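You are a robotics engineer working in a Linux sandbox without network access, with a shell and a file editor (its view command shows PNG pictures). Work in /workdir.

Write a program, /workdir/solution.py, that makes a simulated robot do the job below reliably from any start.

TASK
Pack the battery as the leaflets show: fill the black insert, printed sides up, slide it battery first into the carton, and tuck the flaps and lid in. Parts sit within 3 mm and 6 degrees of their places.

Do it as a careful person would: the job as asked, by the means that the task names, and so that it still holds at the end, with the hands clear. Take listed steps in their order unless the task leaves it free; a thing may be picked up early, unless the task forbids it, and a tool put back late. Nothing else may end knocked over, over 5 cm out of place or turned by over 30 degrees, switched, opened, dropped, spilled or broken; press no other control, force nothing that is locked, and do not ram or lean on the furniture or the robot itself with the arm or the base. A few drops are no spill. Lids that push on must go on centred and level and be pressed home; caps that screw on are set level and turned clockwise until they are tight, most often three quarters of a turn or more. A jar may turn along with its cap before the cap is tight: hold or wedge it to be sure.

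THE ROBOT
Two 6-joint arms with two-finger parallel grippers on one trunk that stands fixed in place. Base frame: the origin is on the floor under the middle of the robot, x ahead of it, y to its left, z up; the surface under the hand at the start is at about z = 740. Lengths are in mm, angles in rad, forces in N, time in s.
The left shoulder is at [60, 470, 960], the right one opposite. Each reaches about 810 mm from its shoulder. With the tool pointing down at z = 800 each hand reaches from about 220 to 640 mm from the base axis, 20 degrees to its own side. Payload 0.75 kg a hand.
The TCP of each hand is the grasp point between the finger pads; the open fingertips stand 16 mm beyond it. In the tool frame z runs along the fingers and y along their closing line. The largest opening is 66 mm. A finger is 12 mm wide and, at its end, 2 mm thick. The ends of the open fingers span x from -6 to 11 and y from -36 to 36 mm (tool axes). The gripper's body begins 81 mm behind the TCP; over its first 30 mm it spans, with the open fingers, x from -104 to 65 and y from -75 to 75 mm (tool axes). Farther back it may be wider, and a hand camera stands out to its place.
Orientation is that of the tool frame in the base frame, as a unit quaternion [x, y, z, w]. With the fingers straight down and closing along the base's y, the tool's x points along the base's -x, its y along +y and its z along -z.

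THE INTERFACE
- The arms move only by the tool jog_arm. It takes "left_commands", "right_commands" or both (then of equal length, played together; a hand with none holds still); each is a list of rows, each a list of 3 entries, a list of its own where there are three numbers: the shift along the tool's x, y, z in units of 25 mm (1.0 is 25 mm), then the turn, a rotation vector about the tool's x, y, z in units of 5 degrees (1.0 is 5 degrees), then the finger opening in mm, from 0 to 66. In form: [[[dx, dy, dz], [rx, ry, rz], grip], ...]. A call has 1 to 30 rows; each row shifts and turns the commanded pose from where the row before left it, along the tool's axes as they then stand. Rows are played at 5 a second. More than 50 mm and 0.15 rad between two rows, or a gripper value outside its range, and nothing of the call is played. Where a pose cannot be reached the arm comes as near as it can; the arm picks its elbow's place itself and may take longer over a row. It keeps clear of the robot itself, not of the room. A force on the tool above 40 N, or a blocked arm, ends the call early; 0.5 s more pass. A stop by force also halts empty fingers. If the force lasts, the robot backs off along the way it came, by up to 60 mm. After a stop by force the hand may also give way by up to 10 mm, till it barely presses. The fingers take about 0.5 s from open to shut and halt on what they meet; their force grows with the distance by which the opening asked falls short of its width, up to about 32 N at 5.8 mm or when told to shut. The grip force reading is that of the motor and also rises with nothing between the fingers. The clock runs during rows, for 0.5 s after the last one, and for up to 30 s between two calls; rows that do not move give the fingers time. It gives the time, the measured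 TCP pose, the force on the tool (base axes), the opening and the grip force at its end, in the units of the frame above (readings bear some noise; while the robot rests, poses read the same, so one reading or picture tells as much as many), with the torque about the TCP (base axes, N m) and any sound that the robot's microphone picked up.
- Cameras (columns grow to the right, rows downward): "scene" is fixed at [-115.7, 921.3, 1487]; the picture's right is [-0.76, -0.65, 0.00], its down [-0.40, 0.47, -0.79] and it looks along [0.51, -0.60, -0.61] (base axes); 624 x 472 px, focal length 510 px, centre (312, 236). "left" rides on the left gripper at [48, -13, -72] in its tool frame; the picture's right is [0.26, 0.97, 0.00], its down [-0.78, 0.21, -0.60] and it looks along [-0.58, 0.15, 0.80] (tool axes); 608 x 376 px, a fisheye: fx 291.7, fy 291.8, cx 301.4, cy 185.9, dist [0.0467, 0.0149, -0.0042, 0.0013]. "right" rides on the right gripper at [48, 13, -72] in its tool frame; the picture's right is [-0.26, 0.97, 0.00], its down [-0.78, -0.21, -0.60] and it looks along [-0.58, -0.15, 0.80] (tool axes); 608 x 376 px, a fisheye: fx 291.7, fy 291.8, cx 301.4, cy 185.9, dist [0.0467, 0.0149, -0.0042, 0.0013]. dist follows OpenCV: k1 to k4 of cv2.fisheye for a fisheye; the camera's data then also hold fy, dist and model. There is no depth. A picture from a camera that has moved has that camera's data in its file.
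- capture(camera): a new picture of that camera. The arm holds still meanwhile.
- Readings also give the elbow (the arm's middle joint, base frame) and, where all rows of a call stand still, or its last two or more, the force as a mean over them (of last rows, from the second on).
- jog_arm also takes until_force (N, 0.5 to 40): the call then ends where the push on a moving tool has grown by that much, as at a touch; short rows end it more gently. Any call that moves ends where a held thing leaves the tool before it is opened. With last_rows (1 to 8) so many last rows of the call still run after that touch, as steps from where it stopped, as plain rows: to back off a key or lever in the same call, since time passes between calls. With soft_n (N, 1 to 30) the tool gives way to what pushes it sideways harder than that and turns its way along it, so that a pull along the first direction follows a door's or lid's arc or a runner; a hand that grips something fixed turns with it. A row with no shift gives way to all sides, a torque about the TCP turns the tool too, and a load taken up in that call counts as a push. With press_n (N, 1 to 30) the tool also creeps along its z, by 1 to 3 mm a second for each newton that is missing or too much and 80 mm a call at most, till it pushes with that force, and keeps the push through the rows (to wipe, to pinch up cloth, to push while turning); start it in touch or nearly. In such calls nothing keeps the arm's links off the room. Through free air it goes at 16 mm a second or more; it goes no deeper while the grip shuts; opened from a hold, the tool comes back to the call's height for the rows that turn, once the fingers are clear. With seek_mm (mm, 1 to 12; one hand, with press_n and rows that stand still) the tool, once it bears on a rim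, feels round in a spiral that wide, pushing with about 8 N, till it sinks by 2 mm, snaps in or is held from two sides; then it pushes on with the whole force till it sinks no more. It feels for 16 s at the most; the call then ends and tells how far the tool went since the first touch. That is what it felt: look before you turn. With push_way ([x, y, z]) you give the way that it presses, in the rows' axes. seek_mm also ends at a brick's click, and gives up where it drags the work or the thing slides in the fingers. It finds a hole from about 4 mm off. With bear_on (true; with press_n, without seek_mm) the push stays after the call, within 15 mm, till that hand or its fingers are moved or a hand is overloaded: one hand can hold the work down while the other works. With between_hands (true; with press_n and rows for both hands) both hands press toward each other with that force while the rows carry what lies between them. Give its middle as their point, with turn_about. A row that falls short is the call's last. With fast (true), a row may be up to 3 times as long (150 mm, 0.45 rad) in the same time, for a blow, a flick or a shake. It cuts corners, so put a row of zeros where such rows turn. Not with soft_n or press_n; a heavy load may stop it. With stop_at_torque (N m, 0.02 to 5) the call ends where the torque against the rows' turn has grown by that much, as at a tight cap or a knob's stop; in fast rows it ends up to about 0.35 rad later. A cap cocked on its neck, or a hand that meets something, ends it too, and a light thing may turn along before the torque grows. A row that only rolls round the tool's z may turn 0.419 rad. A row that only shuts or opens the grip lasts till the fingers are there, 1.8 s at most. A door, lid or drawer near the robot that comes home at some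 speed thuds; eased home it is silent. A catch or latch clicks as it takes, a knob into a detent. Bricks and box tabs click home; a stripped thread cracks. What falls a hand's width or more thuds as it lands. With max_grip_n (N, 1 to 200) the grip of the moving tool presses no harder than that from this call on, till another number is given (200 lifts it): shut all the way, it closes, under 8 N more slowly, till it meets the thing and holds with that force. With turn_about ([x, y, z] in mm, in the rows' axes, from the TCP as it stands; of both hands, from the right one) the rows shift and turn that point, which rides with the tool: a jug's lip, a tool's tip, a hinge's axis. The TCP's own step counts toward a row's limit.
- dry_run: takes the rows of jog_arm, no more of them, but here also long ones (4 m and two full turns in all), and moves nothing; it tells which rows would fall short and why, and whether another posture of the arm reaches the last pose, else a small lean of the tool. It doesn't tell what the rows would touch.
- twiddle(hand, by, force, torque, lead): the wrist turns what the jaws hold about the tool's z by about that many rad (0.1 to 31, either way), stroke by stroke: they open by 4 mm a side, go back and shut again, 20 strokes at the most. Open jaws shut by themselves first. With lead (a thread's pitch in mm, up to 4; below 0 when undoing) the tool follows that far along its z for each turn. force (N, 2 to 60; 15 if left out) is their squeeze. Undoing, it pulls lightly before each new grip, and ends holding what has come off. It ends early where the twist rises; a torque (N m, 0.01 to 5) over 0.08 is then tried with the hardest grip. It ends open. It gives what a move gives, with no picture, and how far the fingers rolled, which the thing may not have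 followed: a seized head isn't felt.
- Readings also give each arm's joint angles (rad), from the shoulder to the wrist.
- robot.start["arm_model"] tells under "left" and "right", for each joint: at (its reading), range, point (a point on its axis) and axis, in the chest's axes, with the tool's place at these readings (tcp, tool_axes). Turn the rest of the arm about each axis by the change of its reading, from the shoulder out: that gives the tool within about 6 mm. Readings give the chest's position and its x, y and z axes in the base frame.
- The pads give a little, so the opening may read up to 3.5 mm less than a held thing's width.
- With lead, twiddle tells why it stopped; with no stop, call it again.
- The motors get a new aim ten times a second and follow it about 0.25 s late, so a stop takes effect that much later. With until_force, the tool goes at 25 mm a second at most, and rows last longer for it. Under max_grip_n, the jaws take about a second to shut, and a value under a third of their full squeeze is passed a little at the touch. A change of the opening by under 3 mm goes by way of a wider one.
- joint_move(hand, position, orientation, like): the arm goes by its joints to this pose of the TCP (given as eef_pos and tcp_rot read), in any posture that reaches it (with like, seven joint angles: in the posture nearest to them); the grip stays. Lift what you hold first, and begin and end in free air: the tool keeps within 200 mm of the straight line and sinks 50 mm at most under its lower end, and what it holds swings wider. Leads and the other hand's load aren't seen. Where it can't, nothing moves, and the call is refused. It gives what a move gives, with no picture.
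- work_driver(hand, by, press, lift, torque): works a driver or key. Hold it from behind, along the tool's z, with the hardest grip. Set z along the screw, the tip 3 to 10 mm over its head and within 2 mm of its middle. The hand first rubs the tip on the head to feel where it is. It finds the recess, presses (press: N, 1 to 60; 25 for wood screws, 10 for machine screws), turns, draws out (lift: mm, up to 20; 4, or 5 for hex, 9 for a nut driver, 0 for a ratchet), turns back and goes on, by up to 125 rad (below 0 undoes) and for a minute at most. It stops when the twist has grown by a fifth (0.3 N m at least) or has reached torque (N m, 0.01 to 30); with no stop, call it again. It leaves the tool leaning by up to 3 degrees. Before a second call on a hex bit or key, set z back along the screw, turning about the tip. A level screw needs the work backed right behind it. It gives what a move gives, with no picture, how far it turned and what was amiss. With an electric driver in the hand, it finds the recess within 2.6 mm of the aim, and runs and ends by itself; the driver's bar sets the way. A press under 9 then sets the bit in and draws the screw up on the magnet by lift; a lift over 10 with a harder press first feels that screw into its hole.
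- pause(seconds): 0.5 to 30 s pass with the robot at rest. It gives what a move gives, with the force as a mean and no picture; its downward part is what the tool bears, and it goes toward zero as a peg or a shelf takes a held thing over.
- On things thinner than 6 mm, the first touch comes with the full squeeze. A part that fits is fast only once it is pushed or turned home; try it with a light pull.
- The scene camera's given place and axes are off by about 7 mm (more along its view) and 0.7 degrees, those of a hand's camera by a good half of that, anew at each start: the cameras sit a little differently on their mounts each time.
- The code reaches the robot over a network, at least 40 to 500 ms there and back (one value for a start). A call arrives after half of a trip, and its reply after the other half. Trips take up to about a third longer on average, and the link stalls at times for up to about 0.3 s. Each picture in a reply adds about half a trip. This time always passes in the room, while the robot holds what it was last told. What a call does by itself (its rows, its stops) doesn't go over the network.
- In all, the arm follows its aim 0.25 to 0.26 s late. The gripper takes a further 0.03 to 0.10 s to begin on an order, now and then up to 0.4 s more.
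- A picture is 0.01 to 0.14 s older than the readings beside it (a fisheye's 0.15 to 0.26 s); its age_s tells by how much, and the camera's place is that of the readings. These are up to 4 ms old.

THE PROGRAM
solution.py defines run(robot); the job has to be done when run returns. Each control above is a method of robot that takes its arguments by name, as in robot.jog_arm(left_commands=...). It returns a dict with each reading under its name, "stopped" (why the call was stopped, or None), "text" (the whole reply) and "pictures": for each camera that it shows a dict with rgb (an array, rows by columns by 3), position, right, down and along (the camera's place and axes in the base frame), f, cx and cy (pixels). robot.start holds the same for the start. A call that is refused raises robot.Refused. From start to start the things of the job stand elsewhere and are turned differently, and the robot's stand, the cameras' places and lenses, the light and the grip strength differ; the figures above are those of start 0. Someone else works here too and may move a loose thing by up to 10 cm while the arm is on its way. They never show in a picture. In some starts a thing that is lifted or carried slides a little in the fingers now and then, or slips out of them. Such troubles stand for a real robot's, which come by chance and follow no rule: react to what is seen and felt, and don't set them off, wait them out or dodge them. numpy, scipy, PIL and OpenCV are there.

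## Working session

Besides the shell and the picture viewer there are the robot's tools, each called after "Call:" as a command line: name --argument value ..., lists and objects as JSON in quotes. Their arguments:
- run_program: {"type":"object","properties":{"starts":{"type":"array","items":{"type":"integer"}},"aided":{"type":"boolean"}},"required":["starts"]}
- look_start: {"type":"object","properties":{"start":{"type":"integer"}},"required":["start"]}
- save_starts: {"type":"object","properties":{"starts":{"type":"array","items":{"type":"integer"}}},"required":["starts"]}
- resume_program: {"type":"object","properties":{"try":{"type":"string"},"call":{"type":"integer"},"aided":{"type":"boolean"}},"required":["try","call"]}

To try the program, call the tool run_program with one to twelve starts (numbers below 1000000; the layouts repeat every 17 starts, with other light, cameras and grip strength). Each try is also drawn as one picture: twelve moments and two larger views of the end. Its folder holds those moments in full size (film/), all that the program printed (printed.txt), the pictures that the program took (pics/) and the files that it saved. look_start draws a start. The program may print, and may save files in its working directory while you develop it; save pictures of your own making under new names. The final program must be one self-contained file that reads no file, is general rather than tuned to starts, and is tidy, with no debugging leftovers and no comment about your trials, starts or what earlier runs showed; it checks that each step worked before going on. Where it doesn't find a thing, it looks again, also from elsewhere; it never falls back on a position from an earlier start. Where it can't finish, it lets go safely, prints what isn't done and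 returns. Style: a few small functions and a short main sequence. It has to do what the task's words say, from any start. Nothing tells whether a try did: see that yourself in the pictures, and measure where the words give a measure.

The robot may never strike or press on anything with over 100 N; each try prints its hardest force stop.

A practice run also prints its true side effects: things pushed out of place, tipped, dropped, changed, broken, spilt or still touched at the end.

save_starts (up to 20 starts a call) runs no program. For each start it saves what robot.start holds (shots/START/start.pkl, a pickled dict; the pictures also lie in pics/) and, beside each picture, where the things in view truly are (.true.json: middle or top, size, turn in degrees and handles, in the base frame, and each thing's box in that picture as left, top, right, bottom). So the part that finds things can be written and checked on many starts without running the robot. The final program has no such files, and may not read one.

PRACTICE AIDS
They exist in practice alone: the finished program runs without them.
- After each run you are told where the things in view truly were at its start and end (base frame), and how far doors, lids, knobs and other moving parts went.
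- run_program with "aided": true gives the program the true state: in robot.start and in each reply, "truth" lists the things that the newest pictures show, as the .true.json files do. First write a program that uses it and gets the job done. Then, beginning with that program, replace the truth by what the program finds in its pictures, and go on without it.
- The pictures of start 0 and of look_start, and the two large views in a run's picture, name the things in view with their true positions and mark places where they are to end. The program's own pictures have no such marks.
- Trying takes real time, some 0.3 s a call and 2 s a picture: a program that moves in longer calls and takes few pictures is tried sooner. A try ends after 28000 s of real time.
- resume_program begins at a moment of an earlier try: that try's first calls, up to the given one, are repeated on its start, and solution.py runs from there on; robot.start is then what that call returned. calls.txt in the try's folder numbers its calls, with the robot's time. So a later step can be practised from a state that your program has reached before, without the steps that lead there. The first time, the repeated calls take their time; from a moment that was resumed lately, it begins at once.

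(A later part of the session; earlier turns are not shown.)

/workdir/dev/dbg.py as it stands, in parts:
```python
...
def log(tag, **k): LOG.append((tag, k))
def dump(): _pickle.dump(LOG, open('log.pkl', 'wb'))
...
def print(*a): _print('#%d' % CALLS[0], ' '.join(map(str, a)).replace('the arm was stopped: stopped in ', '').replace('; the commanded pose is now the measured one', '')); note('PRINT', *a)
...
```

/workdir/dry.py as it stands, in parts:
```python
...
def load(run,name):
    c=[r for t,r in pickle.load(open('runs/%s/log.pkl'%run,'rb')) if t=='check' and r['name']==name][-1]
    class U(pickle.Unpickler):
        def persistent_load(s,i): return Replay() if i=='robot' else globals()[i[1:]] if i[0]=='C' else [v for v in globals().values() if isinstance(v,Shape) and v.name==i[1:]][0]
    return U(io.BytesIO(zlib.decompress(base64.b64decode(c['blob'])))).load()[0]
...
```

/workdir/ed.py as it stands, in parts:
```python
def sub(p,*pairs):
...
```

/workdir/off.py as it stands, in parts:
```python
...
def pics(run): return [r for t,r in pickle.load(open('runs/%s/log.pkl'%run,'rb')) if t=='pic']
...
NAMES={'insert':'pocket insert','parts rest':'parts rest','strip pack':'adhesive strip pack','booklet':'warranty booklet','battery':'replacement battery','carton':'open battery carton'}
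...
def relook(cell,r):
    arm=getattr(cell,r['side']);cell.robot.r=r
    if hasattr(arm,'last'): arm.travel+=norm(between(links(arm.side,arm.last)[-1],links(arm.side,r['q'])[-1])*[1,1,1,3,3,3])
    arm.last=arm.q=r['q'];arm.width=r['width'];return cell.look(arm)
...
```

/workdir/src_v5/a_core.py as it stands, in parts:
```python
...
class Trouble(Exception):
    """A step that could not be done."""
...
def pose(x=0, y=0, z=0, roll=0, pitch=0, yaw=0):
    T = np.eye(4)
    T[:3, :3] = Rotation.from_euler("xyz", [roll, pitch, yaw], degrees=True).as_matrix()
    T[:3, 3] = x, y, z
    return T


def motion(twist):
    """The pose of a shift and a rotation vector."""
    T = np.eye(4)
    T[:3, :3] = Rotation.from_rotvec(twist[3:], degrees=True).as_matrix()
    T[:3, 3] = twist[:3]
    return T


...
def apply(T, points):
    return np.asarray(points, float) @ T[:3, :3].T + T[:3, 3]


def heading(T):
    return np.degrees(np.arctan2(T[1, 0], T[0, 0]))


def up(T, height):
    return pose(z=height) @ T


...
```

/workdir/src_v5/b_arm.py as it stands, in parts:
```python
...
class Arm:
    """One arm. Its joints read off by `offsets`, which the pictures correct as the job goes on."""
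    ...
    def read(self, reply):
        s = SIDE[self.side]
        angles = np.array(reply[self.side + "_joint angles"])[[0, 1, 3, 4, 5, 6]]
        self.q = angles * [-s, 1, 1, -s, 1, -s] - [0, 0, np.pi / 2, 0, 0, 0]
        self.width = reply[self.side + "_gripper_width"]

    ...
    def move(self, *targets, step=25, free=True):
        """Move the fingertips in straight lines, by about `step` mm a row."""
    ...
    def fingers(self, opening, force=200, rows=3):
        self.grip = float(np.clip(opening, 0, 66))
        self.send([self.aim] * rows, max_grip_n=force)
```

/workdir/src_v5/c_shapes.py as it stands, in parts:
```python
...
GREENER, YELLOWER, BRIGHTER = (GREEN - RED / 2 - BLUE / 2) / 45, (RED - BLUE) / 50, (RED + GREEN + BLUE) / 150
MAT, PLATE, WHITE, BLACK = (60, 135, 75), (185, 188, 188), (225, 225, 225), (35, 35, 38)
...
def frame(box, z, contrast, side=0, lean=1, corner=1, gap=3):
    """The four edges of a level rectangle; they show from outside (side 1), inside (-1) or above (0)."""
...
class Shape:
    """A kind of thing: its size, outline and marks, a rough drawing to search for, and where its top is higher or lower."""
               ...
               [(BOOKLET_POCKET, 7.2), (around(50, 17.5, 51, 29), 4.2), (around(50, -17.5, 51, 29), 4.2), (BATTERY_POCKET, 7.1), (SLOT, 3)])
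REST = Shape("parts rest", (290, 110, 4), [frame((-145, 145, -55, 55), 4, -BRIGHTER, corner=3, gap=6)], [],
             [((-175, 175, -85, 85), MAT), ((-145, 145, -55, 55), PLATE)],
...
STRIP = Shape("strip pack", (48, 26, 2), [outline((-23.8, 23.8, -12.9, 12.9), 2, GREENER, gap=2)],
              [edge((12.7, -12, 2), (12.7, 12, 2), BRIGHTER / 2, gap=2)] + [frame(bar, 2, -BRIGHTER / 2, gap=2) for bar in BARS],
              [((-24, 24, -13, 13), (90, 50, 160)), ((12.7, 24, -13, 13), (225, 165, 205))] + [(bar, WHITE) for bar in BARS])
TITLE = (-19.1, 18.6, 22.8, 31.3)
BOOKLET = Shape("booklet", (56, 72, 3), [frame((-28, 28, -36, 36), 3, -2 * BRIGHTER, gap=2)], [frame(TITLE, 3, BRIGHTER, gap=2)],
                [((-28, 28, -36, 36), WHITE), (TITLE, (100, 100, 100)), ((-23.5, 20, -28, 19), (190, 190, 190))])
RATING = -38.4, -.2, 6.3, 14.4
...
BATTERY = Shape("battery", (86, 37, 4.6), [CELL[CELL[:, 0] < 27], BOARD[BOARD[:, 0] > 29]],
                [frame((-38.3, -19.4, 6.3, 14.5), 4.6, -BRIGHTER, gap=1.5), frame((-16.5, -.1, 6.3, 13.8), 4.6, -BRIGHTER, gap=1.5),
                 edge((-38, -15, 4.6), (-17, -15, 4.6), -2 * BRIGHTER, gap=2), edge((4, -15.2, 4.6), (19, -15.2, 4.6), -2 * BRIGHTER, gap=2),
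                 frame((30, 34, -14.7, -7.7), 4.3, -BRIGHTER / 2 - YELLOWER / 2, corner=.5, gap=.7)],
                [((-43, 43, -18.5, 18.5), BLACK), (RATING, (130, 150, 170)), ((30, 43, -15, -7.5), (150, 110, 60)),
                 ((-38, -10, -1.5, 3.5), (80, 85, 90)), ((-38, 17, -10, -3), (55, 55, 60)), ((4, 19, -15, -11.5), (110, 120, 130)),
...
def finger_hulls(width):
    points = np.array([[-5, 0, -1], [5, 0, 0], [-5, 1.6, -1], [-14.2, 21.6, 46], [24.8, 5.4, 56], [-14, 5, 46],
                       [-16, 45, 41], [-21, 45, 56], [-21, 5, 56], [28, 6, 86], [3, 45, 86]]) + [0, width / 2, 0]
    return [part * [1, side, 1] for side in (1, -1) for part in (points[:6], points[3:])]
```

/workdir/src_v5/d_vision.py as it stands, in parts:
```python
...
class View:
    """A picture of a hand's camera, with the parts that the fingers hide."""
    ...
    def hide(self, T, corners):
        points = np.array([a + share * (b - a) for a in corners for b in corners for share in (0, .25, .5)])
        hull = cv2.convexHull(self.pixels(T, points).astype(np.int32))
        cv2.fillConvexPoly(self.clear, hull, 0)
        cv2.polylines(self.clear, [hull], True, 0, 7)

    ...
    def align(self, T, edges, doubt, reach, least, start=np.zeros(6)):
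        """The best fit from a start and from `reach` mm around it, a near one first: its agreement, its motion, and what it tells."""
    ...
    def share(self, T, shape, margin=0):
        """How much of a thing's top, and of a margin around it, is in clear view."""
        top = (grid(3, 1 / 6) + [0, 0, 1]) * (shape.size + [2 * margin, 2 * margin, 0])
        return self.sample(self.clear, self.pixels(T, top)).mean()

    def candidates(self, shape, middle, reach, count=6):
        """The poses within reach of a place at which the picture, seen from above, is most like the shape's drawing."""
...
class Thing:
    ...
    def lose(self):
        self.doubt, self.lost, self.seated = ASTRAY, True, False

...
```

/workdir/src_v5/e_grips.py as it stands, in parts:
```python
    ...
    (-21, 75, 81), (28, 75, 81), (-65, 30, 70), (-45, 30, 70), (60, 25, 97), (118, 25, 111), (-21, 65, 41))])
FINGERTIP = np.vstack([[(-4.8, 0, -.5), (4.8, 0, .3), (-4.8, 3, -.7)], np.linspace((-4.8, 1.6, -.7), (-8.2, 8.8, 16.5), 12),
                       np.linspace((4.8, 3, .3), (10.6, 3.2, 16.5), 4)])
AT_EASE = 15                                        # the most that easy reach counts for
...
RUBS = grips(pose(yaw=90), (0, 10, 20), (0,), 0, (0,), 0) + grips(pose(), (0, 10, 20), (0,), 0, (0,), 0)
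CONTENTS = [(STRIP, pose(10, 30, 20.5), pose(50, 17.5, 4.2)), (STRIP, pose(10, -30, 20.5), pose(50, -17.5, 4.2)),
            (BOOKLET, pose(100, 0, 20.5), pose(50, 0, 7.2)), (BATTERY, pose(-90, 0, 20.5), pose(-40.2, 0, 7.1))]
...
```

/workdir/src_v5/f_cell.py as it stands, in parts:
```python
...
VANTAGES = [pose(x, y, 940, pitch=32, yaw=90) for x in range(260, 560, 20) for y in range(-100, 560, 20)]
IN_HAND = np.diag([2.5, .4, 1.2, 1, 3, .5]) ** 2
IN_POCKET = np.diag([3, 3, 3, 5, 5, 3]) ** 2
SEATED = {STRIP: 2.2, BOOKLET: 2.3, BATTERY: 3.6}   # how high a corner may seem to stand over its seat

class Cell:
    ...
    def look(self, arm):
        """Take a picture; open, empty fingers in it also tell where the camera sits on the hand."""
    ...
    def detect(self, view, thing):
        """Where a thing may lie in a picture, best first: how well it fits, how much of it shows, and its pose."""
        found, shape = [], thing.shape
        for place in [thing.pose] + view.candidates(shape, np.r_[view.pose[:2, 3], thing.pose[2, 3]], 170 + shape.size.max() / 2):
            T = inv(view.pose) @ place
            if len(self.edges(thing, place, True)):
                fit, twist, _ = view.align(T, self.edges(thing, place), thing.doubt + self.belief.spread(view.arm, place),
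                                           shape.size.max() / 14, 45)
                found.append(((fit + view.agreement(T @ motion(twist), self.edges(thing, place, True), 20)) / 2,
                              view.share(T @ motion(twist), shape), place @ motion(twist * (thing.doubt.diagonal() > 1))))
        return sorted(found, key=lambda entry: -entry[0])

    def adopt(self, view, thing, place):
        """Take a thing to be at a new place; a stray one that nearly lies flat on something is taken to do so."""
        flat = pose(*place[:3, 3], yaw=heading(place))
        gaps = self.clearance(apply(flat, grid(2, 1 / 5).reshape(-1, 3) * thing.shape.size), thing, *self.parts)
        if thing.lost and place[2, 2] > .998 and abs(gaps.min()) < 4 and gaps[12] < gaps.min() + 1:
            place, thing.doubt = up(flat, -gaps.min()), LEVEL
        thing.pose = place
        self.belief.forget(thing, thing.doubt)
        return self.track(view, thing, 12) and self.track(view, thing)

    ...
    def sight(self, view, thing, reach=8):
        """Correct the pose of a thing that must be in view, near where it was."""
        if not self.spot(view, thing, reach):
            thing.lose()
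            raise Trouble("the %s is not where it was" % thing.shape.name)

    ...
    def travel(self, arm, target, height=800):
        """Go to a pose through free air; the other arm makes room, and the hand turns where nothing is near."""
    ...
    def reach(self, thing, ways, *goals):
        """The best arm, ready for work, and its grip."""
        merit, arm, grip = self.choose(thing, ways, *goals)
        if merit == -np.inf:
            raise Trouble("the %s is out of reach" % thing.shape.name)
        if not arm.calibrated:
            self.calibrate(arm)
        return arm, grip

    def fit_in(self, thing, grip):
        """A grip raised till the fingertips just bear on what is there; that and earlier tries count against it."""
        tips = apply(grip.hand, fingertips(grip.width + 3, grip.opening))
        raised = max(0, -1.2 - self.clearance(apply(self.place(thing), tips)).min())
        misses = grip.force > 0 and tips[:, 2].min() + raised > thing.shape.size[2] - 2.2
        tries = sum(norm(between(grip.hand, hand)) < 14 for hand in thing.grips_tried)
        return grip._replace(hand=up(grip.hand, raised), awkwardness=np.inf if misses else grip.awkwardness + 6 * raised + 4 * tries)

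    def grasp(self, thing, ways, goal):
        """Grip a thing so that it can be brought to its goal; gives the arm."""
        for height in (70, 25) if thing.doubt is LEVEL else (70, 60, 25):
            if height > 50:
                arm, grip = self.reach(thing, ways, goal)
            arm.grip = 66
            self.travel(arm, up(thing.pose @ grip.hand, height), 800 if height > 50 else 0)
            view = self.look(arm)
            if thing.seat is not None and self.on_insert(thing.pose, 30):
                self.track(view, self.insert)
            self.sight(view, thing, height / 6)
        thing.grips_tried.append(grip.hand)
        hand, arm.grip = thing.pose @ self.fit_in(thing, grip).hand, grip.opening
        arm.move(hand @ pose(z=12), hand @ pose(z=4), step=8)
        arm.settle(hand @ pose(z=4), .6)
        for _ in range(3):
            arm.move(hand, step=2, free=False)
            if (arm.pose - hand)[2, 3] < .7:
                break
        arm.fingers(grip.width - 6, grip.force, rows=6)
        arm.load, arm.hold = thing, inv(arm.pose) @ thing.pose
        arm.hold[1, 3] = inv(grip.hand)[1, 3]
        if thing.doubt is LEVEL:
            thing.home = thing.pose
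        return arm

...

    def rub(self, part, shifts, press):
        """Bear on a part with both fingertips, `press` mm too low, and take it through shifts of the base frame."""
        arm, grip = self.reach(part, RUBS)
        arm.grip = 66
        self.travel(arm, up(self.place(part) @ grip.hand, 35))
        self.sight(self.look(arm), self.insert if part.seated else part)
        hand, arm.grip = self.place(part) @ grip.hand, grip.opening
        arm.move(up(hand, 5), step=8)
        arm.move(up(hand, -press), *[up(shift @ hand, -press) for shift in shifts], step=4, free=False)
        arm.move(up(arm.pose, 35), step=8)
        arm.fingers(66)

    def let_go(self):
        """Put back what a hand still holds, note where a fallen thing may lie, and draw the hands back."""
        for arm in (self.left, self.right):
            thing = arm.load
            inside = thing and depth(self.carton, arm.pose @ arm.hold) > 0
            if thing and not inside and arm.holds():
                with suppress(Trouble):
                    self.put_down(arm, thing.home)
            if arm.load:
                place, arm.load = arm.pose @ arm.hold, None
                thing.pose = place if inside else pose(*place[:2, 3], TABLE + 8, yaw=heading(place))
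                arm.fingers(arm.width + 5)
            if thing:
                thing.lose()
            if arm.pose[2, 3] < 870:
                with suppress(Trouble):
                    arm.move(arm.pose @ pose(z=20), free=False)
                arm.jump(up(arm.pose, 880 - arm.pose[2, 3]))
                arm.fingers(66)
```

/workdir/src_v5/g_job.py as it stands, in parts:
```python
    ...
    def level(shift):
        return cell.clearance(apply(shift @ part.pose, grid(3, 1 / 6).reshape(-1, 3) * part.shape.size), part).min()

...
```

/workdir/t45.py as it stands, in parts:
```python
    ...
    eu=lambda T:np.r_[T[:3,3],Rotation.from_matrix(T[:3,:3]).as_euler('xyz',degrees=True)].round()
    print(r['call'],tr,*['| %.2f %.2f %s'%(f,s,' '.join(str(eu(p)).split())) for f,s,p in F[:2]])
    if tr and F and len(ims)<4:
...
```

View /workdir/v/a.png

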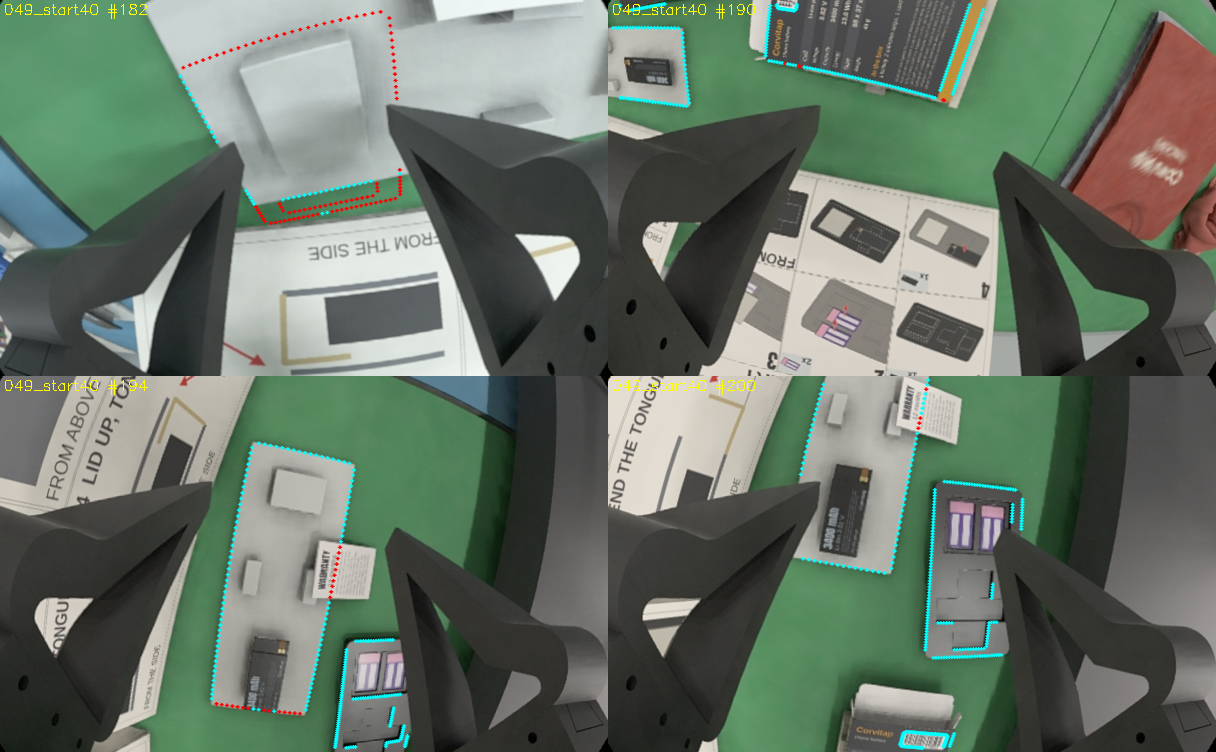

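```bash
cd /workdir && cat dry.py | head -30; cat > t46.py <<'E'
# candidate ranks near the truth: run checkpoint thing from to
exec(open("dry.py").read().split("PATH=[]")[0])
import sys,time
run,chk,idx=sys.argv[1].replace('_','_start'),sys.argv[2],int(sys.argv[3])
c=load(run,chk);thing=(c.parts+[c.insert])[idx];P=[r for r in pics(run) if int(sys.argv[4])<=r['call']<=int(sys.argv[5])]
eu=lambda T:' '.join(str(np.r_[T[:3,3],Rotation.from_matrix(T[:3,:3]).as_euler('xyz',degrees=True)].round().astype(int)).split())
for r in P:
    arm=getattr(c,r['side']);arm.offsets=r['offsets'];arm.camera=r['camera'];v=relook(c,r);sh=thing.shape
    tr=[t for t in r['truth'] if t['name']==NAMES[sh.name] and (t['tilt']>5 or sh is not STRIP)]
    if not tr: continue
    t=tr[0];true=pose(*t['centre'],yaw=t['yaw'])
    C=v.candidates(sh,np.r_[v.pose[:2,3],thing.pose[2,3]],170+sh.size.max()/2,30)
    near=[(i,eu(p)) for i,p in enumerate(C) if norm((p-true)[:2,3])<20]
    F=c.detect(v,thing)
    print(r['call'],'share %.2f'%v.share(inv(v.pose)@true,sh),t['centre'],t['yaw'],t['tilt'],len(C),near[:2],*['| %.2f %.2f %s'%(f,s,eu(p)) for f,s,p in F[:1]])
E
python3 t46.py 049_40 trouble4 2 190 220
```

```text
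# kinematic dry run of the planning layer: no vision, arms go where they are told
from t8 import *
import io,zlib,base64,traceback
def load(run,name):
    c=[r for t,r in pickle.load(open('runs/%s/log.pkl'%run,'rb')) if t=='check' and r['name']==name][-1]
    class U(pickle.Unpickler):
        def persistent_load(s,i): return Replay() if i=='robot' else globals()[i[1:]] if i[0]=='C' else [v for v in globals().values() if isinstance(v,Shape) and v.name==i[1:]][0]
    return U(io.BytesIO(zlib.decompress(base64.b64decode(c['blob'])))).load()[0]
PATH=[]
def _follow(self,path,free=True):
    for q in path: PATH.append((self.side,links(self.side,q+self.offsets)[-1],self.load,self.hold))
    self.q=self.aim=path[-1]
def _fingers(self,opening,force=200,rows=3): self.grip=opening;self.width=opening+5.5*(rows==6)
def _jump(self,t): self.q=self.aim=self.solve(t)
Arm.follow=_follow;Arm.fingers=_fingers;Arm.jump=_jump;Arm.settle=lambda s,*a:0
Cell.look=lambda s,a:0;Cell.sight=lambda s,*a:0;Cell.track=lambda s,*a:True;Cell.check_hold=lambda s,*a:0
import off,sys;off.lies_in_pocket=lambda *a:True;off.find_strays=lambda c:0
def fresh(n):
    i,r,k=LAY[n];c=Cell(Replay())
    c.insert.pose=c.insert.home=pose(*i[:2],740,yaw=i[2]);c.rest.pose=pose(*r[:2],740,yaw=r[2]);c.carton.pose=pose(*k,770.5,yaw=180)
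    c.parts=[Thing(s,c.rest.pose@st,seat) for s,st,seat in CONTENTS]
    for t in (c.insert,c.rest,c.carton,*c.parts): c.belief.forget(t,LEVEL)
    return c
if __name__=='__main__':
    c=load('039_start3','start_insert')
    o=c.choose(c.insert,FULL_GRIPS,entry(c.carton,90));print(desc(o),o[2].hand)
    start_insert(c)
190 share 0.00 [363.0, -29.0, 753.0] -85.0 18 0 [] | 0.00 0.00 [428 -99 760 0 0 -88]
194 share 0.98 [363.0, -29.0, 753.0] -85.0 18 16 [(12, '[373 -33 760 0 0 -84]')] | 0.65 0.90 [300 135 767 3 0 9]
196 share 0.80 [363.0, -29.0, 753.0] -85.0 18 20 [(10, '[376 -33 760 0 0 -96]')] | 0.61 0.71 [300 141 763 6 1 7]
198 share 0.55 [363.0, -29.0, 753.0] -85.0 18 7 [] | 0.63 1.00 [257 133 765 8 -3 8]
200 share 1.00 [363.0, -29.0, 753.0] -85.0 18 12 [] | 0.68 0.59 [429 -44 755 2 -2 95]
202 share 0.00 [363.0, -29.0, 753.0] -85.0 18 4 [] | 0.35 1.00 [288 151 764 -3 1 100]
204 share 0.02 [363.0, -29.0, 753.0] -85.0 18 9 [] | 0.64 0.90 [338 364 762 -5 8 -94]
206 share 0.00 [363.0, -29.0, 753.0] -85.0 18 1 [] | 0.34 0.86 [108 360 762 -6 2 -92]
208 share 0.00 [363.0, -29.0, 753.0] -85.0 18 3 [] | 0.28 1.00 [416 464 760 0 1 89]
210 share 0.00 [363.0, -29.0, 753.0] -85.0 18 13 [] | 0.59 0.82 [341 430 761 -1 1 -91]
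213 share 1.00 [363.0, -29.0, 753.0] -85.0 18 17 [(16, '[374 -30 760 0 0 -84]')] | 0.65 1.00 [306 130 781 -2 3 10]
215 share 0.49 [363.0, -29.0, 753.0] -85.0 18 16 [(10, '[361 -32 760 0 0 -84]')] | 0.65 0.76 [302 141 762 5 -3 7]
217 share 0.55 [363.0, -29.0, 753.0] -85.0 18 20 [(17, '[378 -27 760 0 0 -96]')] | 0.62 1.00 [435 -92 759 19 4 -89]
219 share 1.00 [363.0, -29.0, 753.0] -85.0 18 15 [] | 0.65 1.00 [262 132 768 4 -6 8]
```

```bash
cd /workdir && python3 - <<'E'
from ed import sub
sub('src/c_shapes.py','REST = Shape("parts rest", (290, 110, 4), [frame((-145, 145, -55, 55), 4, -BRIGHTER, corner=3, gap=6)], [],',
 'REST = Shape("parts rest", (290, 110, 6), [frame((-145, 145, -55, 55), 6, -BRIGHTER, corner=3, gap=6)], [],')
E
python3 build.py final; head -12 off.py; grep -n "def relook" -A8 t8.py; cat > t47.py <<'E'
# detection of lost parts in logged search pictures, against the truth
exec(open("dry.py").read().split("PATH=[]")[0])
import sys,time,off
CASES=[('049_40','trouble4',2,190,220),('049_38','trouble1',2,166,175),('049_35','trouble2',1,100,131),('049_39','trouble3',1,86,116),('049_34','trouble15',3,443,490),('049_34','trouble13',1,345,350),('049_36','trouble1',3,214,222),('049_41','trouble1',2,148,153)]
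if len(sys.argv)>1: exec(open(sys.argv[1]).read())
eu=lambda T:' '.join(str(np.r_[T[:3,3],Rotation.from_matrix(T[:3,:3]).as_euler('xyz',degrees=True)].round().astype(int)).split())
for run,chk,idx,a,b in CASES:
    run=run.replace('_','_start');c=load(run,chk);thing=c.parts[idx];sh=thing.shape;thing.lose();out=[];t0=time.time();n=0
    for r in [r for r in pics(run) if a<=r['call']<=b]:
        arm=getattr(c,r['side']);arm.offsets=r['offsets'];arm.camera=r['camera'];v=relook(c,r)
        tr=[t for t in r['truth'] if t['name']==NAMES[sh.name] and (t['tilt']>5 or sh is not STRIP)]
        if not tr: continue
        t=tr[0];true=pose(*t['centre'],yaw=t['yaw'])
        if v.share(inv(v.pose)@true,sh)<.8 or n>=4: continue
        n+=1;F=c.detect(v,thing)
        near=[(f,np.degrees(np.arccos(p[2,2])),norm((p-true)[:3,3])) for f,s,p in F if norm((p-true)[:2,3])<15 and abs((heading(p)-t['yaw']+180)%360-180)<25]
        far=[f for f,s,p in F if norm((p-true)[:2,3])>=15 and not (sh is STRIP and f>.9)]
        out.append('#%d %s (other %.2f)'%(r['call'],'%.2f t%.0f d%.0f'%near[0] if near else '-',max(far,default=0)))
    print(run,sh.name,'tilt',t['tilt'],'%.1fs'%((time.time()-t0)/max(n,1)),' | '.join(out),flush=True)
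E
for s in 34 35 36 38 39 41; do python3 - <<E
import pickle
print($s,[(r['name'][7:],r['call']) for t,r in pickle.load(open('runs/049_start$s/log.pkl','rb')) if t=='check' and r['name'].startswith('trouble')][:20])
E
done
```

```text
# offline helpers
from tools import pickle,save,tile,zoom,plot
import glob
for f in('a_core','b_arm','c_shapes','d_vision'): exec(open('src/%s.py'%f).read())
np.set_printoptions(precision=2,suppress=True,linewidth=200)
class Rb: start=pickle.load(open('/workdir/shots/0/start.pkl','rb'))
def pics(run): return [r for t,r in pickle.load(open('runs/%s/log.pkl'%run,'rb')) if t=='pic']
def mount(arm,view):
    T=inv(arm.camera);tw,known,met,shown=view.align(T,finger_edges(arm.width),arm.camera_doubt,min(24,2+8*arm.camera_doubt[0,0]**.5))
    if met>.5*shown: arm.camera=inv(T@motion(tw));arm.camera_doubt=inv(inv(arm.camera_doubt)+known)
    return tw,met,shown
def mkview(arm,r,cal=False):
34 [('1', 39), ('2', 70), ('3', 80), ('4', 90), ('5', 106), ('6', 120), ('7', 130), ('8', 144), ('9', 158), ('10', 172), ('11', 201), ('12', 271), ('13', 281), ('14', 344), ('15', 364), ('16', 442), ('17', 453), ('18', 466), ('19', 478), ('20', 488)]
35 [('1', 54), ('2', 99), ('3', 138), ('4', 141), ('5', 141), ('6', 141), ('7', 141), ('8', 141), ('9', 141), ('10', 141), ('11', 141), ('12', 141), ('13', 141), ('14', 141), ('15', 141), ('16', 141), ('17', 141), ('18', 141), ('19', 141), ('20', 141)]
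36 [('1', 76), ('2', 213), ('3', 268)]
38 [('1', 36), ('2', 76), ('3', 165), ('4', 217), ('5', 290)]
39 [('1', 37), ('2', 78), ('3', 85), ('4', 116), ('5', 146), ('6', 176), ('7', 206), ('8', 236), ('9', 266), ('10', 296), ('11', 326), ('12', 356), ('13', 386), ('14', 416), ('15', 446), ('16', 476), ('17', 506), ('18', 536), ('19', 566), ('20', 596)]
41 [('1', 23), ('2', 147), ('3', 180), ('4', 199), ('5', 276), ('6', 279), ('7', 279), ('8', 279), ('9', 279), ('10', 279), ('11', 279), ('12', 279), ('13', 279), ('14', 279), ('15', 279), ('16', 279), ('17', 279), ('18', 279), ('19', 279), ('20', 279)]
```

```bash
cd /workdir && sed -i "s/^CASES=.*/CASES=[('049_40','trouble4',2,190,400),('049_38','trouble3',2,166,175),('049_35','trouble2',1,100,131),('049_39','trouble3',1,86,116),('049_34','trouble16',3,443,490),('049_34','trouble14',1,345,350),('049_36','trouble2',3,214,222),('049_41','trouble2',2,148,153)]/" t47.py && time python3 t47.py; cat > /tmp/m1.py <<'E'
BOOKLET.drawing=[((-40,40,-48,48),(130,150,135))]+BOOKLET.drawing
CASES=[c for c in CASES if c[2]==2]
E
python3 t47.py /tmp/m1.py
```

```text
049_start40 booklet tilt 18 1.7s #194 - (other 0.65) | #200 - (other 0.68) | #213 - (other 0.65) | #219 - (other 0.65)
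049_start38 booklet tilt 16 1.2s #166 1.00 t16 d3 (other 0.45) | #169 1.00 t17 d4 (other 0.60) | #172 0.98 t15 d5 (other 0.49) | #174 0.98 t16 d4 (other 0.54)
049_start35 strip pack tilt 40 1.9s #105 0.34 t1 d15 (other 0.72) | #107 0.34 t3 d13 (other 0.56) | #124 0.34 t1 d16 (other 0.31) | #126 0.44 t3 d16 (other 0.52)
049_start39 strip pack tilt 67 1.8s #86 - (other 0.28) | #89 - (other 0.48) | #93 - (other 0.54) | #95 - (other 0.22)
049_start34 battery tilt 27 1.0s #443 0.95 t34 d4 (other 0.00) | #446 0.57 t15 d8 (other 0.24) | #456 0.90 t37 d8 (other 0.49) | #459 0.58 t13 d16 (other 0.24)
049_start34 strip pack tilt 18 1.8s #345 1.00 t16 d3 (other 0.89) | #348 1.00 t11 d5 (other 0.57) | #350 1.00 t11 d3 (other 0.57)
049_start36 battery tilt 17 1.0s #214 0.87 t18 d3 (other 0.34) | #217 0.82 t15 d1 (other 0.65) | #219 0.76 t16 d2 (other 0.00) | #221 0.80 t16 d1 (other 0.19)
049_start41 booklet tilt 0 1.6s #153 1.00 t1 d3 (other 0.51)
049_start40 booklet tilt 18 1.9s #194 0.56 t8 d12 (other 0.71) | #200 1.00 t19 d4 (other 0.60) | #213 0.54 t6 d11 (other 0.69) | #219 1.00 t19 d4 (other 0.51)
049_start38 booklet tilt 16 1.5s #166 1.00 t16 d3 (other 0.29) | #169 1.00 t17 d4 (other 0.63) | #172 0.98 t15 d5 (other 0.43) | #174 0.98 t16 d4 (other 0.37)
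049_start41 booklet tilt 0 1.5s #153 1.00 t1 d3 (other 0.35)
real	0m42.554s
user	0m41.419s
sys	0m0.542s
```

```bash
cd /workdir && python3 - <<'E'
from ed import sub
sub('src/c_shapes.py','[((-28, 28, -36, 36), WHITE), (TITLE, (100, 100, 100)), ((-23.5, 20, -28, 19), (190, 190, 190))])',
 '''[((-40, 40, -48, 48), (130, 150, 135)), ((-28, 28, -36, 36), WHITE), (TITLE, (100, 100, 100)),
                 ((-23.5, 20, -28, 19), (190, 190, 190))])''')
sub('src/f_cell.py','''        found, shape = [], thing.shape
        for place in [thing.pose] + view.candidates(shape, np.r_[view.pose[:2, 3], thing.pose[2, 3]], 170 + shape.size.max() / 2):
''','''        found, shape = [], thing.shape
        places = view.candidates(shape, np.r_[view.pose[:2, 3], thing.pose[2, 3]], 170 + shape.size.max() / 2)
        for place in [thing.pose, *places, *[place @ lean for place in places[:2] for lean in LEANING if thing.lost]]:
''','IN_HAND =','LEANING = [pose(roll=30), pose(roll=-30), pose(pitch=20), pose(pitch=-20)]\nIN_HAND =')
E
python3 build.py final; head -30 off.py | tail -18; python3 t47.py
```

```text
    if hasattr(arm,'last'): arm.travel+=norm(between(links(arm.side,arm.last)[-1],links(arm.side,r['q'])[-1])*[1,1,1,3,3,3])
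    arm.last=arm.q=r['q'];arm.width=r['width'];v=View(arm,r['picture'])
    if cal: v.cal=mount(arm,v)
    for h in finger_hulls(arm.width): v.hide(inv(arm.camera),h)
    return v
NAMES={'insert':'pocket insert','parts rest':'parts rest','strip pack':'adhesive strip pack','booklet':'warranty booklet','battery':'replacement battery','carton':'open battery carton'}
def truths(P):
    T={}
    for r in P:
        for t in r['truth'] or []:
            if 'yaw' in t and not any(norm(u[:2,3]-t['centre'][:2])<3 for u in T.get(t['name'],[])): T.setdefault(t['name'],[]).append(pose(*t['centre'][:2],740 if t['name']=='parts rest' else t['foot_top_z'][0],yaw=t['yaw']))
    return T
def draw(view,T,edges,im=None,s=2):
    if im is None: im=cv2.resize(view.lens['rgb'],None,fx=s,fy=s,interpolation=cv2.INTER_CUBIC)
    at,n,way,shows=view.feel_edges(T,edges,2)
    for a,w in zip(at[shows],way[shows]): cv2.circle(im,tuple(((a+.5)*s*8-4).astype(int)),10,(0,255,255) if abs(w)<1 else (255,0,0),-1,cv2.LINE_AA,3)
    return im
for f in sorted(glob.glob('src/[e-z]_*.py')): exec(open(f).read())
049_start40 booklet tilt 18 2.4s #194 0.56 t8 d12 (other 0.72) | #200 1.00 t19 d4 (other 0.60) | #213 1.00 t19 d5 (other 0.69) | #219 1.00 t19 d4 (other 0.51)
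049_start38 booklet tilt 16 1.8s #166 1.00 t16 d3 (other 0.32) | #169 1.00 t17 d4 (other 0.63) | #172 0.98 t15 d5 (other 0.43) | #174 0.98 t16 d4 (other 0.40)
049_start35 strip pack tilt 40 2.4s #105 0.34 t1 d15 (other 0.90) | #107 0.34 t3 d13 (other 0.56) | #124 0.60 t35 d10 (other 0.55) | #126 0.44 t3 d16 (other 0.74)
049_start39 strip pack tilt 67 1.9s #86 - (other 0.28) | #89 - (other 0.71) | #93 - (other 0.67) | #95 - (other 0.22)
049_start34 battery tilt 27 1.7s #443 0.95 t34 d3 (other 0.00) | #446 0.91 t34 d5 (other 0.44) | #456 0.90 t37 d8 (other 0.52) | #459 0.58 t13 d16 (other 0.26)
049_start34 strip pack tilt 18 2.3s #345 1.00 t16 d3 (other 0.89) | #348 1.00 t11 d5 (other 0.57) | #350 1.00 t11 d3 (other 0.57)
049_start36 battery tilt 17 1.5s #214 0.88 t19 d3 (other 0.49) | #217 0.82 t17 d1 (other 0.69) | #219 0.80 t16 d2 (other 0.00) | #221 0.80 t16 d1 (other 0.20)
049_start41 booklet tilt 0 1.8s #153 1.00 t1 d3 (other 0.35)
```

```bash
cd /workdir && python3 - <<'E'
from ed import sub
sub('src/f_cell.py','''        places = view.candidates(shape, np.r_[view.pose[:2, 3], thing.pose[2, 3]], 170 + shape.size.max() / 2)
        for place in [thing.pose, *places, *[place @ lean for place in places[:2] for lean in LEANING if thing.lost]]:
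''','''        for place in [thing.pose] + view.candidates(shape, np.r_[view.pose[:2, 3], thing.pose[2, 3]], 170 + shape.size.max() / 2):
''','LEANING = [pose(roll=30), pose(roll=-30), pose(pitch=20), pose(pitch=-20)]\n','')
E
cat > t48.py <<'E'
# pocket check of both strips in every logged picture that shows the insert with strips in it
exec(open("dry.py").read().split("PATH=[]")[0])
import sys
rows=[]
for d in sorted(sum([glob.glob('runs/%s*'%a) for a in sys.argv[1:]],[])):
    L=pickle.load(open(d+'/log.pkl','rb'));pic=None;done=set()
    for t,r in L:
        if t=='pic': pic=r
        if t=='fit' and r['shape']=='insert' and r['ok'] and pic['truth'] and pic['call'] not in done and pic['width']>60:
            done.add(pic['call']);ins=[x for x in pic['truth'] if x['name']=='pocket insert']
            if not ins: continue
            i=ins[0];P=inv(pose(*i['centre'][:2],i['centre'][2]-7,yaw=i['yaw']))
            if any(x['name']=='warranty booklet' and norm(apply(P,x['centre'])[:2]-[50,0])<60 for x in pic['truth']): continue
            S=[(apply(P,x['centre']),x['tilt']) for x in pic['truth'] if x['name']=='adhesive strip pack']
            arm=Arm(Rb,pic['side']);arm.camera=pic['camera'];v=View(arm,pic['picture'])
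            for h in finger_hulls(pic['width']): v.hide(inv(arm.camera),h)
            for _,_,seat in CONTENTS[:2]:
                s=[(p,tl) for p,tl in S if norm(p[:2]-seat[:2,3])<10 and p[2]<11]
                if not s: continue
                T=r['T']@seat;f,tw,_=v.align(T,STRIP.on_black,IN_POCKET,5,36)
                rise=(apply(motion(tw),STRIP.corners)-STRIP.corners)[:,2].max()
                rows.append((d[5:],pic['call'],norm(T[:3,3]),v.share(T,STRIP),f,tw,rise,s[0][0][2]<6.5 and s[0][1]<2))
pickle.dump(rows,open('/tmp/rows.pkl','wb'))
for near in (1,0):
    G=[x for x in rows if x[-1] and (x[2]<150)==near and x[3]>.5]
    print('close' if near else 'far',len(G))
    for n,f in (('fit',lambda x:-x[4]),('xy',lambda x:abs(x[5][:2]).max()),('yaw',lambda x:abs(x[5][5])),('rise',lambda x:x[6]),('tilt',lambda x:norm(x[5][3:5]))): print('  ',n,np.percentile([f(x) for x in G],[50,90,97,100]))
for x in rows:
    if not x[-1]: print(x[0],x[1],'d%.0f share %.2f fit %.2f'%x[2:5],x[5].round(1),'rise %.1f'%x[6])
E
python3 build.py final; python3 t48.py 046 047 049_start3[4-8] 049_start41 049_start39 036_start13 036_start11| head -50
```

```text
close 77
   fit [-1.   -1.   -0.94 -0.9 ]
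   xy [0.58 0.96 1.21 1.35]
   yaw [0.18 0.61 0.9  1.06]
   rise [0.33 0.93 1.25 1.53]
   tilt [0.88 1.7  2.18 2.35]
far 49
   fit [-1.   -1.   -1.   -0.92]
   xy [0.7  1.3  1.38 1.53]
   yaw [0.21 0.91 1.2  1.48]
   rise [-0.29  0.21  0.66  1.33]
   tilt [1.34 1.84 2.04 2.11]
036_start11 104 d134 share 1.00 fit 1.00 [ 2.4  0.2  1.8 -0.3 -3.3  1.9] rise 3.2
036_start13 131 d126 share 0.90 fit 1.00 [ 0.2  3.4  2.6  3.5 -0.4 -5.2] rise 3.5
036_start13 136 d270 share 1.00 fit 1.00 [ 0.2  3.1  0.5 -0.2 -0.3 -5. ] rise 0.7
036_start13 138 d208 share 1.00 fit 1.00 [ 0.4  3.3  1.5  2.7  1.  -5.1] rise 2.6
047_start32 101 d140 share 1.00 fit 1.00 [ 2.1  0.2  2.1 -2.1 -4.3 -0.3] rise 4.4
047_start32 105 d214 share 1.00 fit 1.00 [ 2.2  0.2  2.1 -2.  -2.1 -0.1] rise 3.5
047_start32 110 d287 share 1.00 fit 1.00 [ 2.1  0.3 -0.5 -1.4 -0.2  0.1] rise -0.1
047_start32 112 d215 share 1.00 fit 1.00 [ 2.1  0.7  1.5 -2.4 -2.8  0.2] rise 3.2
047_start32 114 d181 share 1.00 fit 1.00 [ 2.3  0.4  0.6 -1.3 -2.1 -0. ] rise 1.8
049_start34 272 d210 share 1.00 fit 1.00 [ 7.7  2.1  2.5 -1.8 -8.4  6.9] rise 6.5
049_start34 282 d210 share 1.00 fit 1.00 [ 8.4  2.5  3.9 -1.7 -6.6  7.5] rise 7.1
049_start34 285 d168 share 0.98 fit 0.94 [ 8.6  2.   4.5 -1.6 -6.7  5.7] rise 7.7
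049_start34 287 d158 share 0.96 fit 0.96 [ 8.5  2.2  4.9 -1.6 -7.3  6.1] rise 8.3
049_start34 289 d123 share 0.92 fit 0.44 [ 0.4  0.4  1.3 -4.1 -5.2  5.3] rise 4.4
049_start39 75 d137 share 1.00 fit 1.00 [ 2.1  0.2  1.1 -0.7 -3.7  3. ] rise 2.8
049_start39 79 d214 share 1.00 fit 1.00 [ 2.1  0.1  0.4 -1.  -3.6  3.1] rise 2.2
049_start39 86 d264 share 0.00 fit 0.00 [0. 0. 0. 0. 0. 0.] rise 0.0
049_start39 89 d340 share 1.00 fit 1.00 [ 3.4 -0.1  0.9  0.5 -1.2  1.9] rise 1.5
049_start39 91 d307 share 1.00 fit 1.00 [ 3.   0.3  0.4 -1.3 -1.4  2.5] rise 1.3
049_start39 93 d374 share 1.00 fit 1.00 [ 3.6  0.2  1.7  0.7 -1.3  2.1] rise 2.4
049_start39 95 d327 share 1.00 fit 0.67 [ 2.5 -0.8  0.3 -1.   0.9  1.4] rise 0.9
049_start39 97 d332 share 1.00 fit 0.98 [ 3.8  0.1  0.6 -0.9 -0.9  2.9] rise 1.2
049_start39 99 d313 share 1.00 fit 1.00 [ 1.5  0.3 -0.8 -0.2 -4.3  3.2] rise 1.1
049_start39 109 d333 share 0.65 fit 1.00 [ 3.3 -0.5  0.4  1.  -0.1  1.5] rise 0.7
049_start39 111 d355 share 1.00 fit 1.00 [ 3.3 -0.   1.3  0.5 -2.4  2.4] rise 2.4
049_start39 113 d360 share 1.00 fit 0.98 [ 3.2 -0.1  1.3  0.6 -2.2  2.3] rise 2.4
049_start39 115 d352 share 0.82 fit 1.00 [ 3.2 -0.5  1.  -0.  -0.4  1. ] rise 1.2
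049_start39 117 d302 share 1.00 fit 1.00 [ 2.8  0.4  0.7 -0.5 -0.4  2.9] rise 1.0
049_start39 119 d339 share 1.00 fit 1.00 [ 3.1 -0.1  1.2  0.5 -2.2  2.2] rise 2.2
049_start39 121 d307 share 1.00 fit 1.00 [ 3.   0.2  0.3 -1.1 -1.3  2.4] rise 1.1
049_start39 123 d377 share 1.00 fit 1.00 [ 3.7 -0.   1.5  1.1 -1.2  1.9] rise 2.3
049_start39 125 d326 share 0.98 fit 0.67 [ 2.8 -0.5  0.3 -1.6  0.9  1. ] rise 1.1
049_start39 127 d333 share 1.00 fit 0.94 [ 3.8  0.1  0.6 -0.3 -0.7  3. ] rise 1.0
049_start39 129 d315 share 1.00 fit 1.00 [ 1.3  0.3 -1.3 -0.7 -4.4  3.2] rise 0.7
049_start39 139 d335 share 0.65 fit 1.00 [ 3.3 -0.4  0.4  1.  -0.3  1.6] rise 0.8
049_start39 141 d353 share 1.00 fit 1.00 [ 3.4  0.   1.2  0.3 -2.3  2.3] rise 2.2
049_start39 143 d362 share 1.00 fit 0.99 [ 3.2 -0.1  1.3  0.1 -1.6  1.7] rise 1.9
049_start39 145 d351 share 0.71 fit 0.99 [ 3.3 -0.4  1.  -0.   0.1  1.1] rise 1.1Traceback (most recent call last):
  File "/workdir/t48.py", line 29, in <module>
    if not x[-1]: print(x[0],x[1],'d%.0f share %.2f fit %.2f'%x[2:5],x[5].round(1),'rise %.1f'%x[6])
                  ~~~~~^^^^^^^^^^^^^^^^^^^^^^^^^^^^^^^^^^^^^^^^^^^^^^^^^^^^^^^^^^^^^^^^^^^^^^^^^^^^^
BrokenPipeError: [Errno 32] Broken pipe
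```

```bash
cd /workdir && python3 - <<'E'
import glob,pickle,re,numpy as np
R=[]
for d in sorted(glob.glob('runs/04[679]*')):
    N=[r for t,r in pickle.load(open(d+'/log.pkl','rb')) if t=='note']
    for i,r in enumerate(N):
        if r['text'].startswith('misfit') and N[i-2]['text'].startswith('fingers (66'):
            g=lambda x,k:np.array(re.findall(r'\[(.*?)\]',x['text'])[k].split(),float)
            h=[x for x in N[:i] if x['text'].startswith('hold')][-1];s=[x for x in N[:i] if x['text'].startswith('settle')][-1]
            R.append((r['text'].split()[1],g(r,0),g(h,-1),g(N[i-1],0),d[5:],'True' in r['text']))
for n in ('strip','booklet','battery'):
    for yaw in (0,90,180,-90):
        A=np.array([x[1] for x in R if x[0]==n and abs((x[2][5]-yaw+180)%360-180)<20 and x[5]])
        if len(A): print(n,yaw,len(A),A.mean(0).round(2),A.std(0).round(2))
for x in R:
    if not x[5]: print(x[4],x[0],x[1],x[2],x[3])
E
```

```text
strip 0 16 [-0.22 -0.31  0.03 -0.51 -0.96 -0.14] [0.34 0.37 0.15 0.42 0.54 0.24]
strip 90 1 [ 0.77  0.93  0.54 -0.43 -0.06 -0.19] [0. 0. 0. 0. 0. 0.]
strip 180 29 [ 0.05  0.06 -0.16 -0.31  0.35 -0.05] [0.36 0.56 0.21 0.58 0.3  0.32]
strip -90 2 [ 0.45 -0.13 -0.04 -0.16 -0.99 -0.66] [0.32 0.46 0.44 0.58 0.13 0.38]
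booklet 90 2 [ 0.15  0.66  0.3  -0.08 -0.33 -0.14] [0.12 0.04 0.3  0.14 0.14 0.16]
booklet -90 17 [-0.06  0.01 -0.08 -0.04 -0.03  0.06] [0.49 0.51 0.35 0.28 0.41 0.22]
battery 0 14 [-0.01  0.05  0.79 -0.84 -1.02 -0.05] [0.5  0.5  0.62 0.37 0.62 0.22]
battery 180 8 [-0.56 -0.25  0.88  1.38  0.29 -0.36] [0.21 0.5  0.7  0.75 1.01 0.39]
046_start18 strip [ 1.69 -0.18 -0.   -0.61  8.33  0.45] [ 0.22  0.14  0.87 -0.88 10.13  0.06] [-7.66  0.25  0.09  0.05 -0.01  0.58]
046_start18 booklet [ 0.47  1.49  0.    1.9   0.99 -0.46] [ 5.000e-02  2.900e-01 -4.100e-01 -3.000e-02  9.250e+00 -8.991e+01] [-0.46 -0.05  0.28  0.15 -0.03  0.06]
046_start19 booklet [-3.69 -0.62  0.01 -5.65  3.25  0.96] [ -0.    -2.57  -0.51  -0.8   10.05 -90.11] [ 2.85 -0.75 -0.3  -0.14 -0.19  0.05]
046_start24 booklet [-2.78 -0.72  0.01 -6.12  3.92  0.09] [  0.12   0.81  -1.67   0.18  10.54 -89.96] [ 0.72  0.2  -0.01 -0.04 -0.   -0.14]
047_start32 strip [ 2.03  0.23  2.25 -2.1  -4.49 -0.3 ] [ 1.500e-01  3.400e-01  2.480e+00  2.000e-02  2.808e+01 -9.011e+01] [-0.65  0.12 -0.29  0.02 -0.09 -0.02]
049_start39 strip [ 2.12  0.22  1.1  -0.77 -3.84  3.06] [ 1.1770e+01  1.2000e-01 -1.6000e-01 -3.0000e-01 -7.9000e-01  1.7966e+02] [-2.58 -0.65 -0.88 -0.13 -0.36  0.17]
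```

```bash
cd /workdir && python3 t42.py booklet 046 047 049 | awk '{print $1,$2,$3,$4,$(NF-0),$0}' | sed 's/.*top/top/' | awk '{printf "%s %s | ", $2, $NF}'; echo; python3 t42.py booklet 046 047 049 | grep -E 'top (0\.[89]|[1-9])' | cut -c1-150
```

```text
0.2 t0 | 7.2 t5 | 4.8 t5 | -1.5 t0 | -0.1 t0 | 6.6 t6 | 3.0 t6 | 0.5 t0 | -0.1 t0 | -0.8 t0 | -0.2 t0 | -0.9 t0 | -0.6 t0 | -2.8 t3 | 6.8 t6 | 4.3 t6 | -0.1 t0 | 0.6 t0 | 0.4 t0 | -0.1 t0 | -0.2 t0 | 0.2 t0 | 0.0 t0 | 0.5 t0 | -0.2 t0 | 0.0 t0 | 1.2 t0 | 0.3 t0 | -0.1 t0 | 0.7 t0 | 0.0 t0 | 1.0 t0 | 0.3 t4 | -0.3 t0 | -1.7 t0 | 6.1 | | 9.8 t0 | 1.9 t2 | 2.6 t2 | 
046_18 209 d138 0.98 [-0. 2.1 3.5 5.8 -0. 0.2] top 7.2 | [50. 2. 12.] t5
046_18 218 d291 1.00 [-0.2 2.3 1.9 3.9 -0.7 0.4] top 4.8 | [50. 2. 12.] t5
046_19 141 d143 0.99 [-2.4 -0.1 3.7 -0. 5.8 -0.6] top 6.6 | [48. -0. 12.] t6
046_19 150 d296 1.00 [-2.2 -0.4 0.8 -0.1 4.3 -0.4] top 3.0 | [48. -0. 12.] t6
046_24 145 d137 0.99 [-1.6 -0.4 3.3 -0.6 6.4 -1.4] top 6.8 | [49. -1. 12.] t6
046_24 157 d298 1.00 [-1.8 -0.5 1.2 -0.9 5. -1.3] top 4.3 | [49. -1. 12.] t6
047_32 191 d147 0.99 [-0.2 1.1 1. -0. -0.4 0.2] top 1.2 | [50. 1. 9.] t0
049_37 260 d133 0.99 [ 0. 0.6 0.6 -0.2 -0.5 -0.3] top 1.0 | [49. -1. 9.] t0
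049_40 650 d338 0.71 [-0.2 -4.7 0.8 -3.3 -6.5 2. ] top 6.1 | 
049_41 153 d295 0.56 [ 3.8 2.3 6.3 -3.3 2.9 0.1] top 9.8 | [54. 16. 15.] t0
049_41 181 d211 1.00 [ 0.4 -0. 0.3 2.2 0.5 0.3] top 1.9 | [50. -1. 10.] t2
049_41 279 d228 1.00 [-0.7 -0.1 1. 1.8 0.9 -0. ] top 2.6 | [49. 0. 10.] t2
```

```bash
cd /workdir && python3 - <<'E'
from ed import sub
sub('src/e_grips.py',
'''FINGERTIP = np.vstack([[(-4.8, 0, -.5), (4.8, 0, .3), (-4.8, 3, -.7)], np.linspace((-4.8, 1.6, -.7), (-8.2, 8.8, 16.5), 12),
                       np.linspace((4.8, 3, .3), (10.6, 3.2, 16.5), 4)])''',
'''FINGERTIP = np.vstack([[(-4.8, 0, -.5), (4.8, 0, .3), (-4.8, 3, -.7)], np.linspace((-4.8, 1.6, -.7), (-10.3, 13.2, 27), 19),
                       np.linspace((4.8, 3, .3), (14.4, 3.4, 27), 7)])''')
sub('src/f_cell.py',
'SEATED = {STRIP: 2.2, BOOKLET: 2.3, BATTERY: 3.6}   # how high a corner may seem to stand over its seat',
'SEATED = {STRIP: (1.85, 2), BOOKLET: (2.6, 1.6), BATTERY: (2.6, 3.6)}   # how far a part may seem off its seat, and a corner over it',
'''        if merit == -np.inf:
            raise Trouble("the %s is out of reach"''','''        if merit == -np.inf:
            thing.pose = self.place(thing)
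            thing.lose()
            raise Trouble("the %s is out of reach"''',
'''        hand, arm.grip = thing.pose @ self.fit_in(thing, grip).hand, grip.opening
''','''        hand = thing.pose @ self.fit_in(thing, grip).hand
        arm.fingers(grip.opening)
''',
('''    def rub(self, part, shifts, press):''','''    def let_go(self):'''),
'''    def rub(self, part, shifts, press):
        """Bear on a part with both fingertips, `press` mm too low, and take it through shifts of the base frame; gives a last view."""
        upright = inv(self.place(part)) @ level(self.place(part))
        arm, grip = self.reach(part, [way._replace(hand=upright @ way.hand) for way in RUBS])
        arm.grip = 66
        self.travel(arm, up(self.place(part) @ grip.hand, 35))
        self.sight(self.look(arm), self.insert if part.seated else part)
        hand = self.place(part) @ grip.hand
        arm.fingers(0)
        arm.move(up(hand, 5), step=8)
        arm.move(up(hand, -press), *[up(shift @ hand, -press) for shift in shifts], step=4, free=False)
        arm.move(up(arm.pose, 35), step=8)
        arm.fingers(66)
        return self.look(arm)

''',
'''        flat = pose(*place[:3, 3], yaw=heading(place))
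''','''        flat = level(place)
''')
E
cat ed.py; grep -n "def heading" -B6 -A6 src/a_core.py; grep -n "def rub" -A20 src/f_cell.py
```

```text
def sub(p,*pairs):
    s=open(p).read()
    for a,b in zip(pairs[::2],pairs[1::2]):
        if isinstance(a,tuple):
            i=s.index(a[0]);j=s.index(a[1],i) if a[1] else len(s);s=s[:i]+b+s[j:]
        else:
            assert a in s,a
            s=s.replace(a,b)
    open(p,'w').write(s)
43-
44-
45-def apply(T, points):
46-    return np.asarray(points, float) @ T[:3, :3].T + T[:3, 3]
47-
48-
49:def heading(T):
50-    return np.degrees(np.arctan2(T[1, 0], T[0, 0]))
51-
52-
53-def up(T, height):
54-    return pose(z=height) @ T
55-
257:    def rub(self, part, shifts, press):
258-        """Bear on a part with both fingertips, `press` mm too low, and take it through shifts of the base frame; gives a last view."""
259-        upright = inv(self.place(part)) @ level(self.place(part))
260-        arm, grip = self.reach(part, [way._replace(hand=upright @ way.hand) for way in RUBS])
261-        arm.grip = 66
262-        self.travel(arm, up(self.place(part) @ grip.hand, 35))
263-        self.sight(self.look(arm), self.insert if part.seated else part)
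264-        hand = self.place(part) @ grip.hand
265-        arm.fingers(0)
266-        arm.move(up(hand, 5), step=8)
267-        arm.move(up(hand, -press), *[up(shift @ hand, -press) for shift in shifts], step=4, free=False)
268-        arm.move(up(arm.pose, 35), step=8)
269-        arm.fingers(66)
270-        return self.look(arm)
271-
272-    def let_go(self):
273-        """Put back what a hand still holds, note where a fallen thing may lie, and draw the hands back."""
274-        for arm in (self.left, self.right):
275-            thing = arm.load
276-            inside = thing and depth(self.carton, arm.pose @ arm.hold) > 0
277-            if thing and not inside and arm.holds():
```

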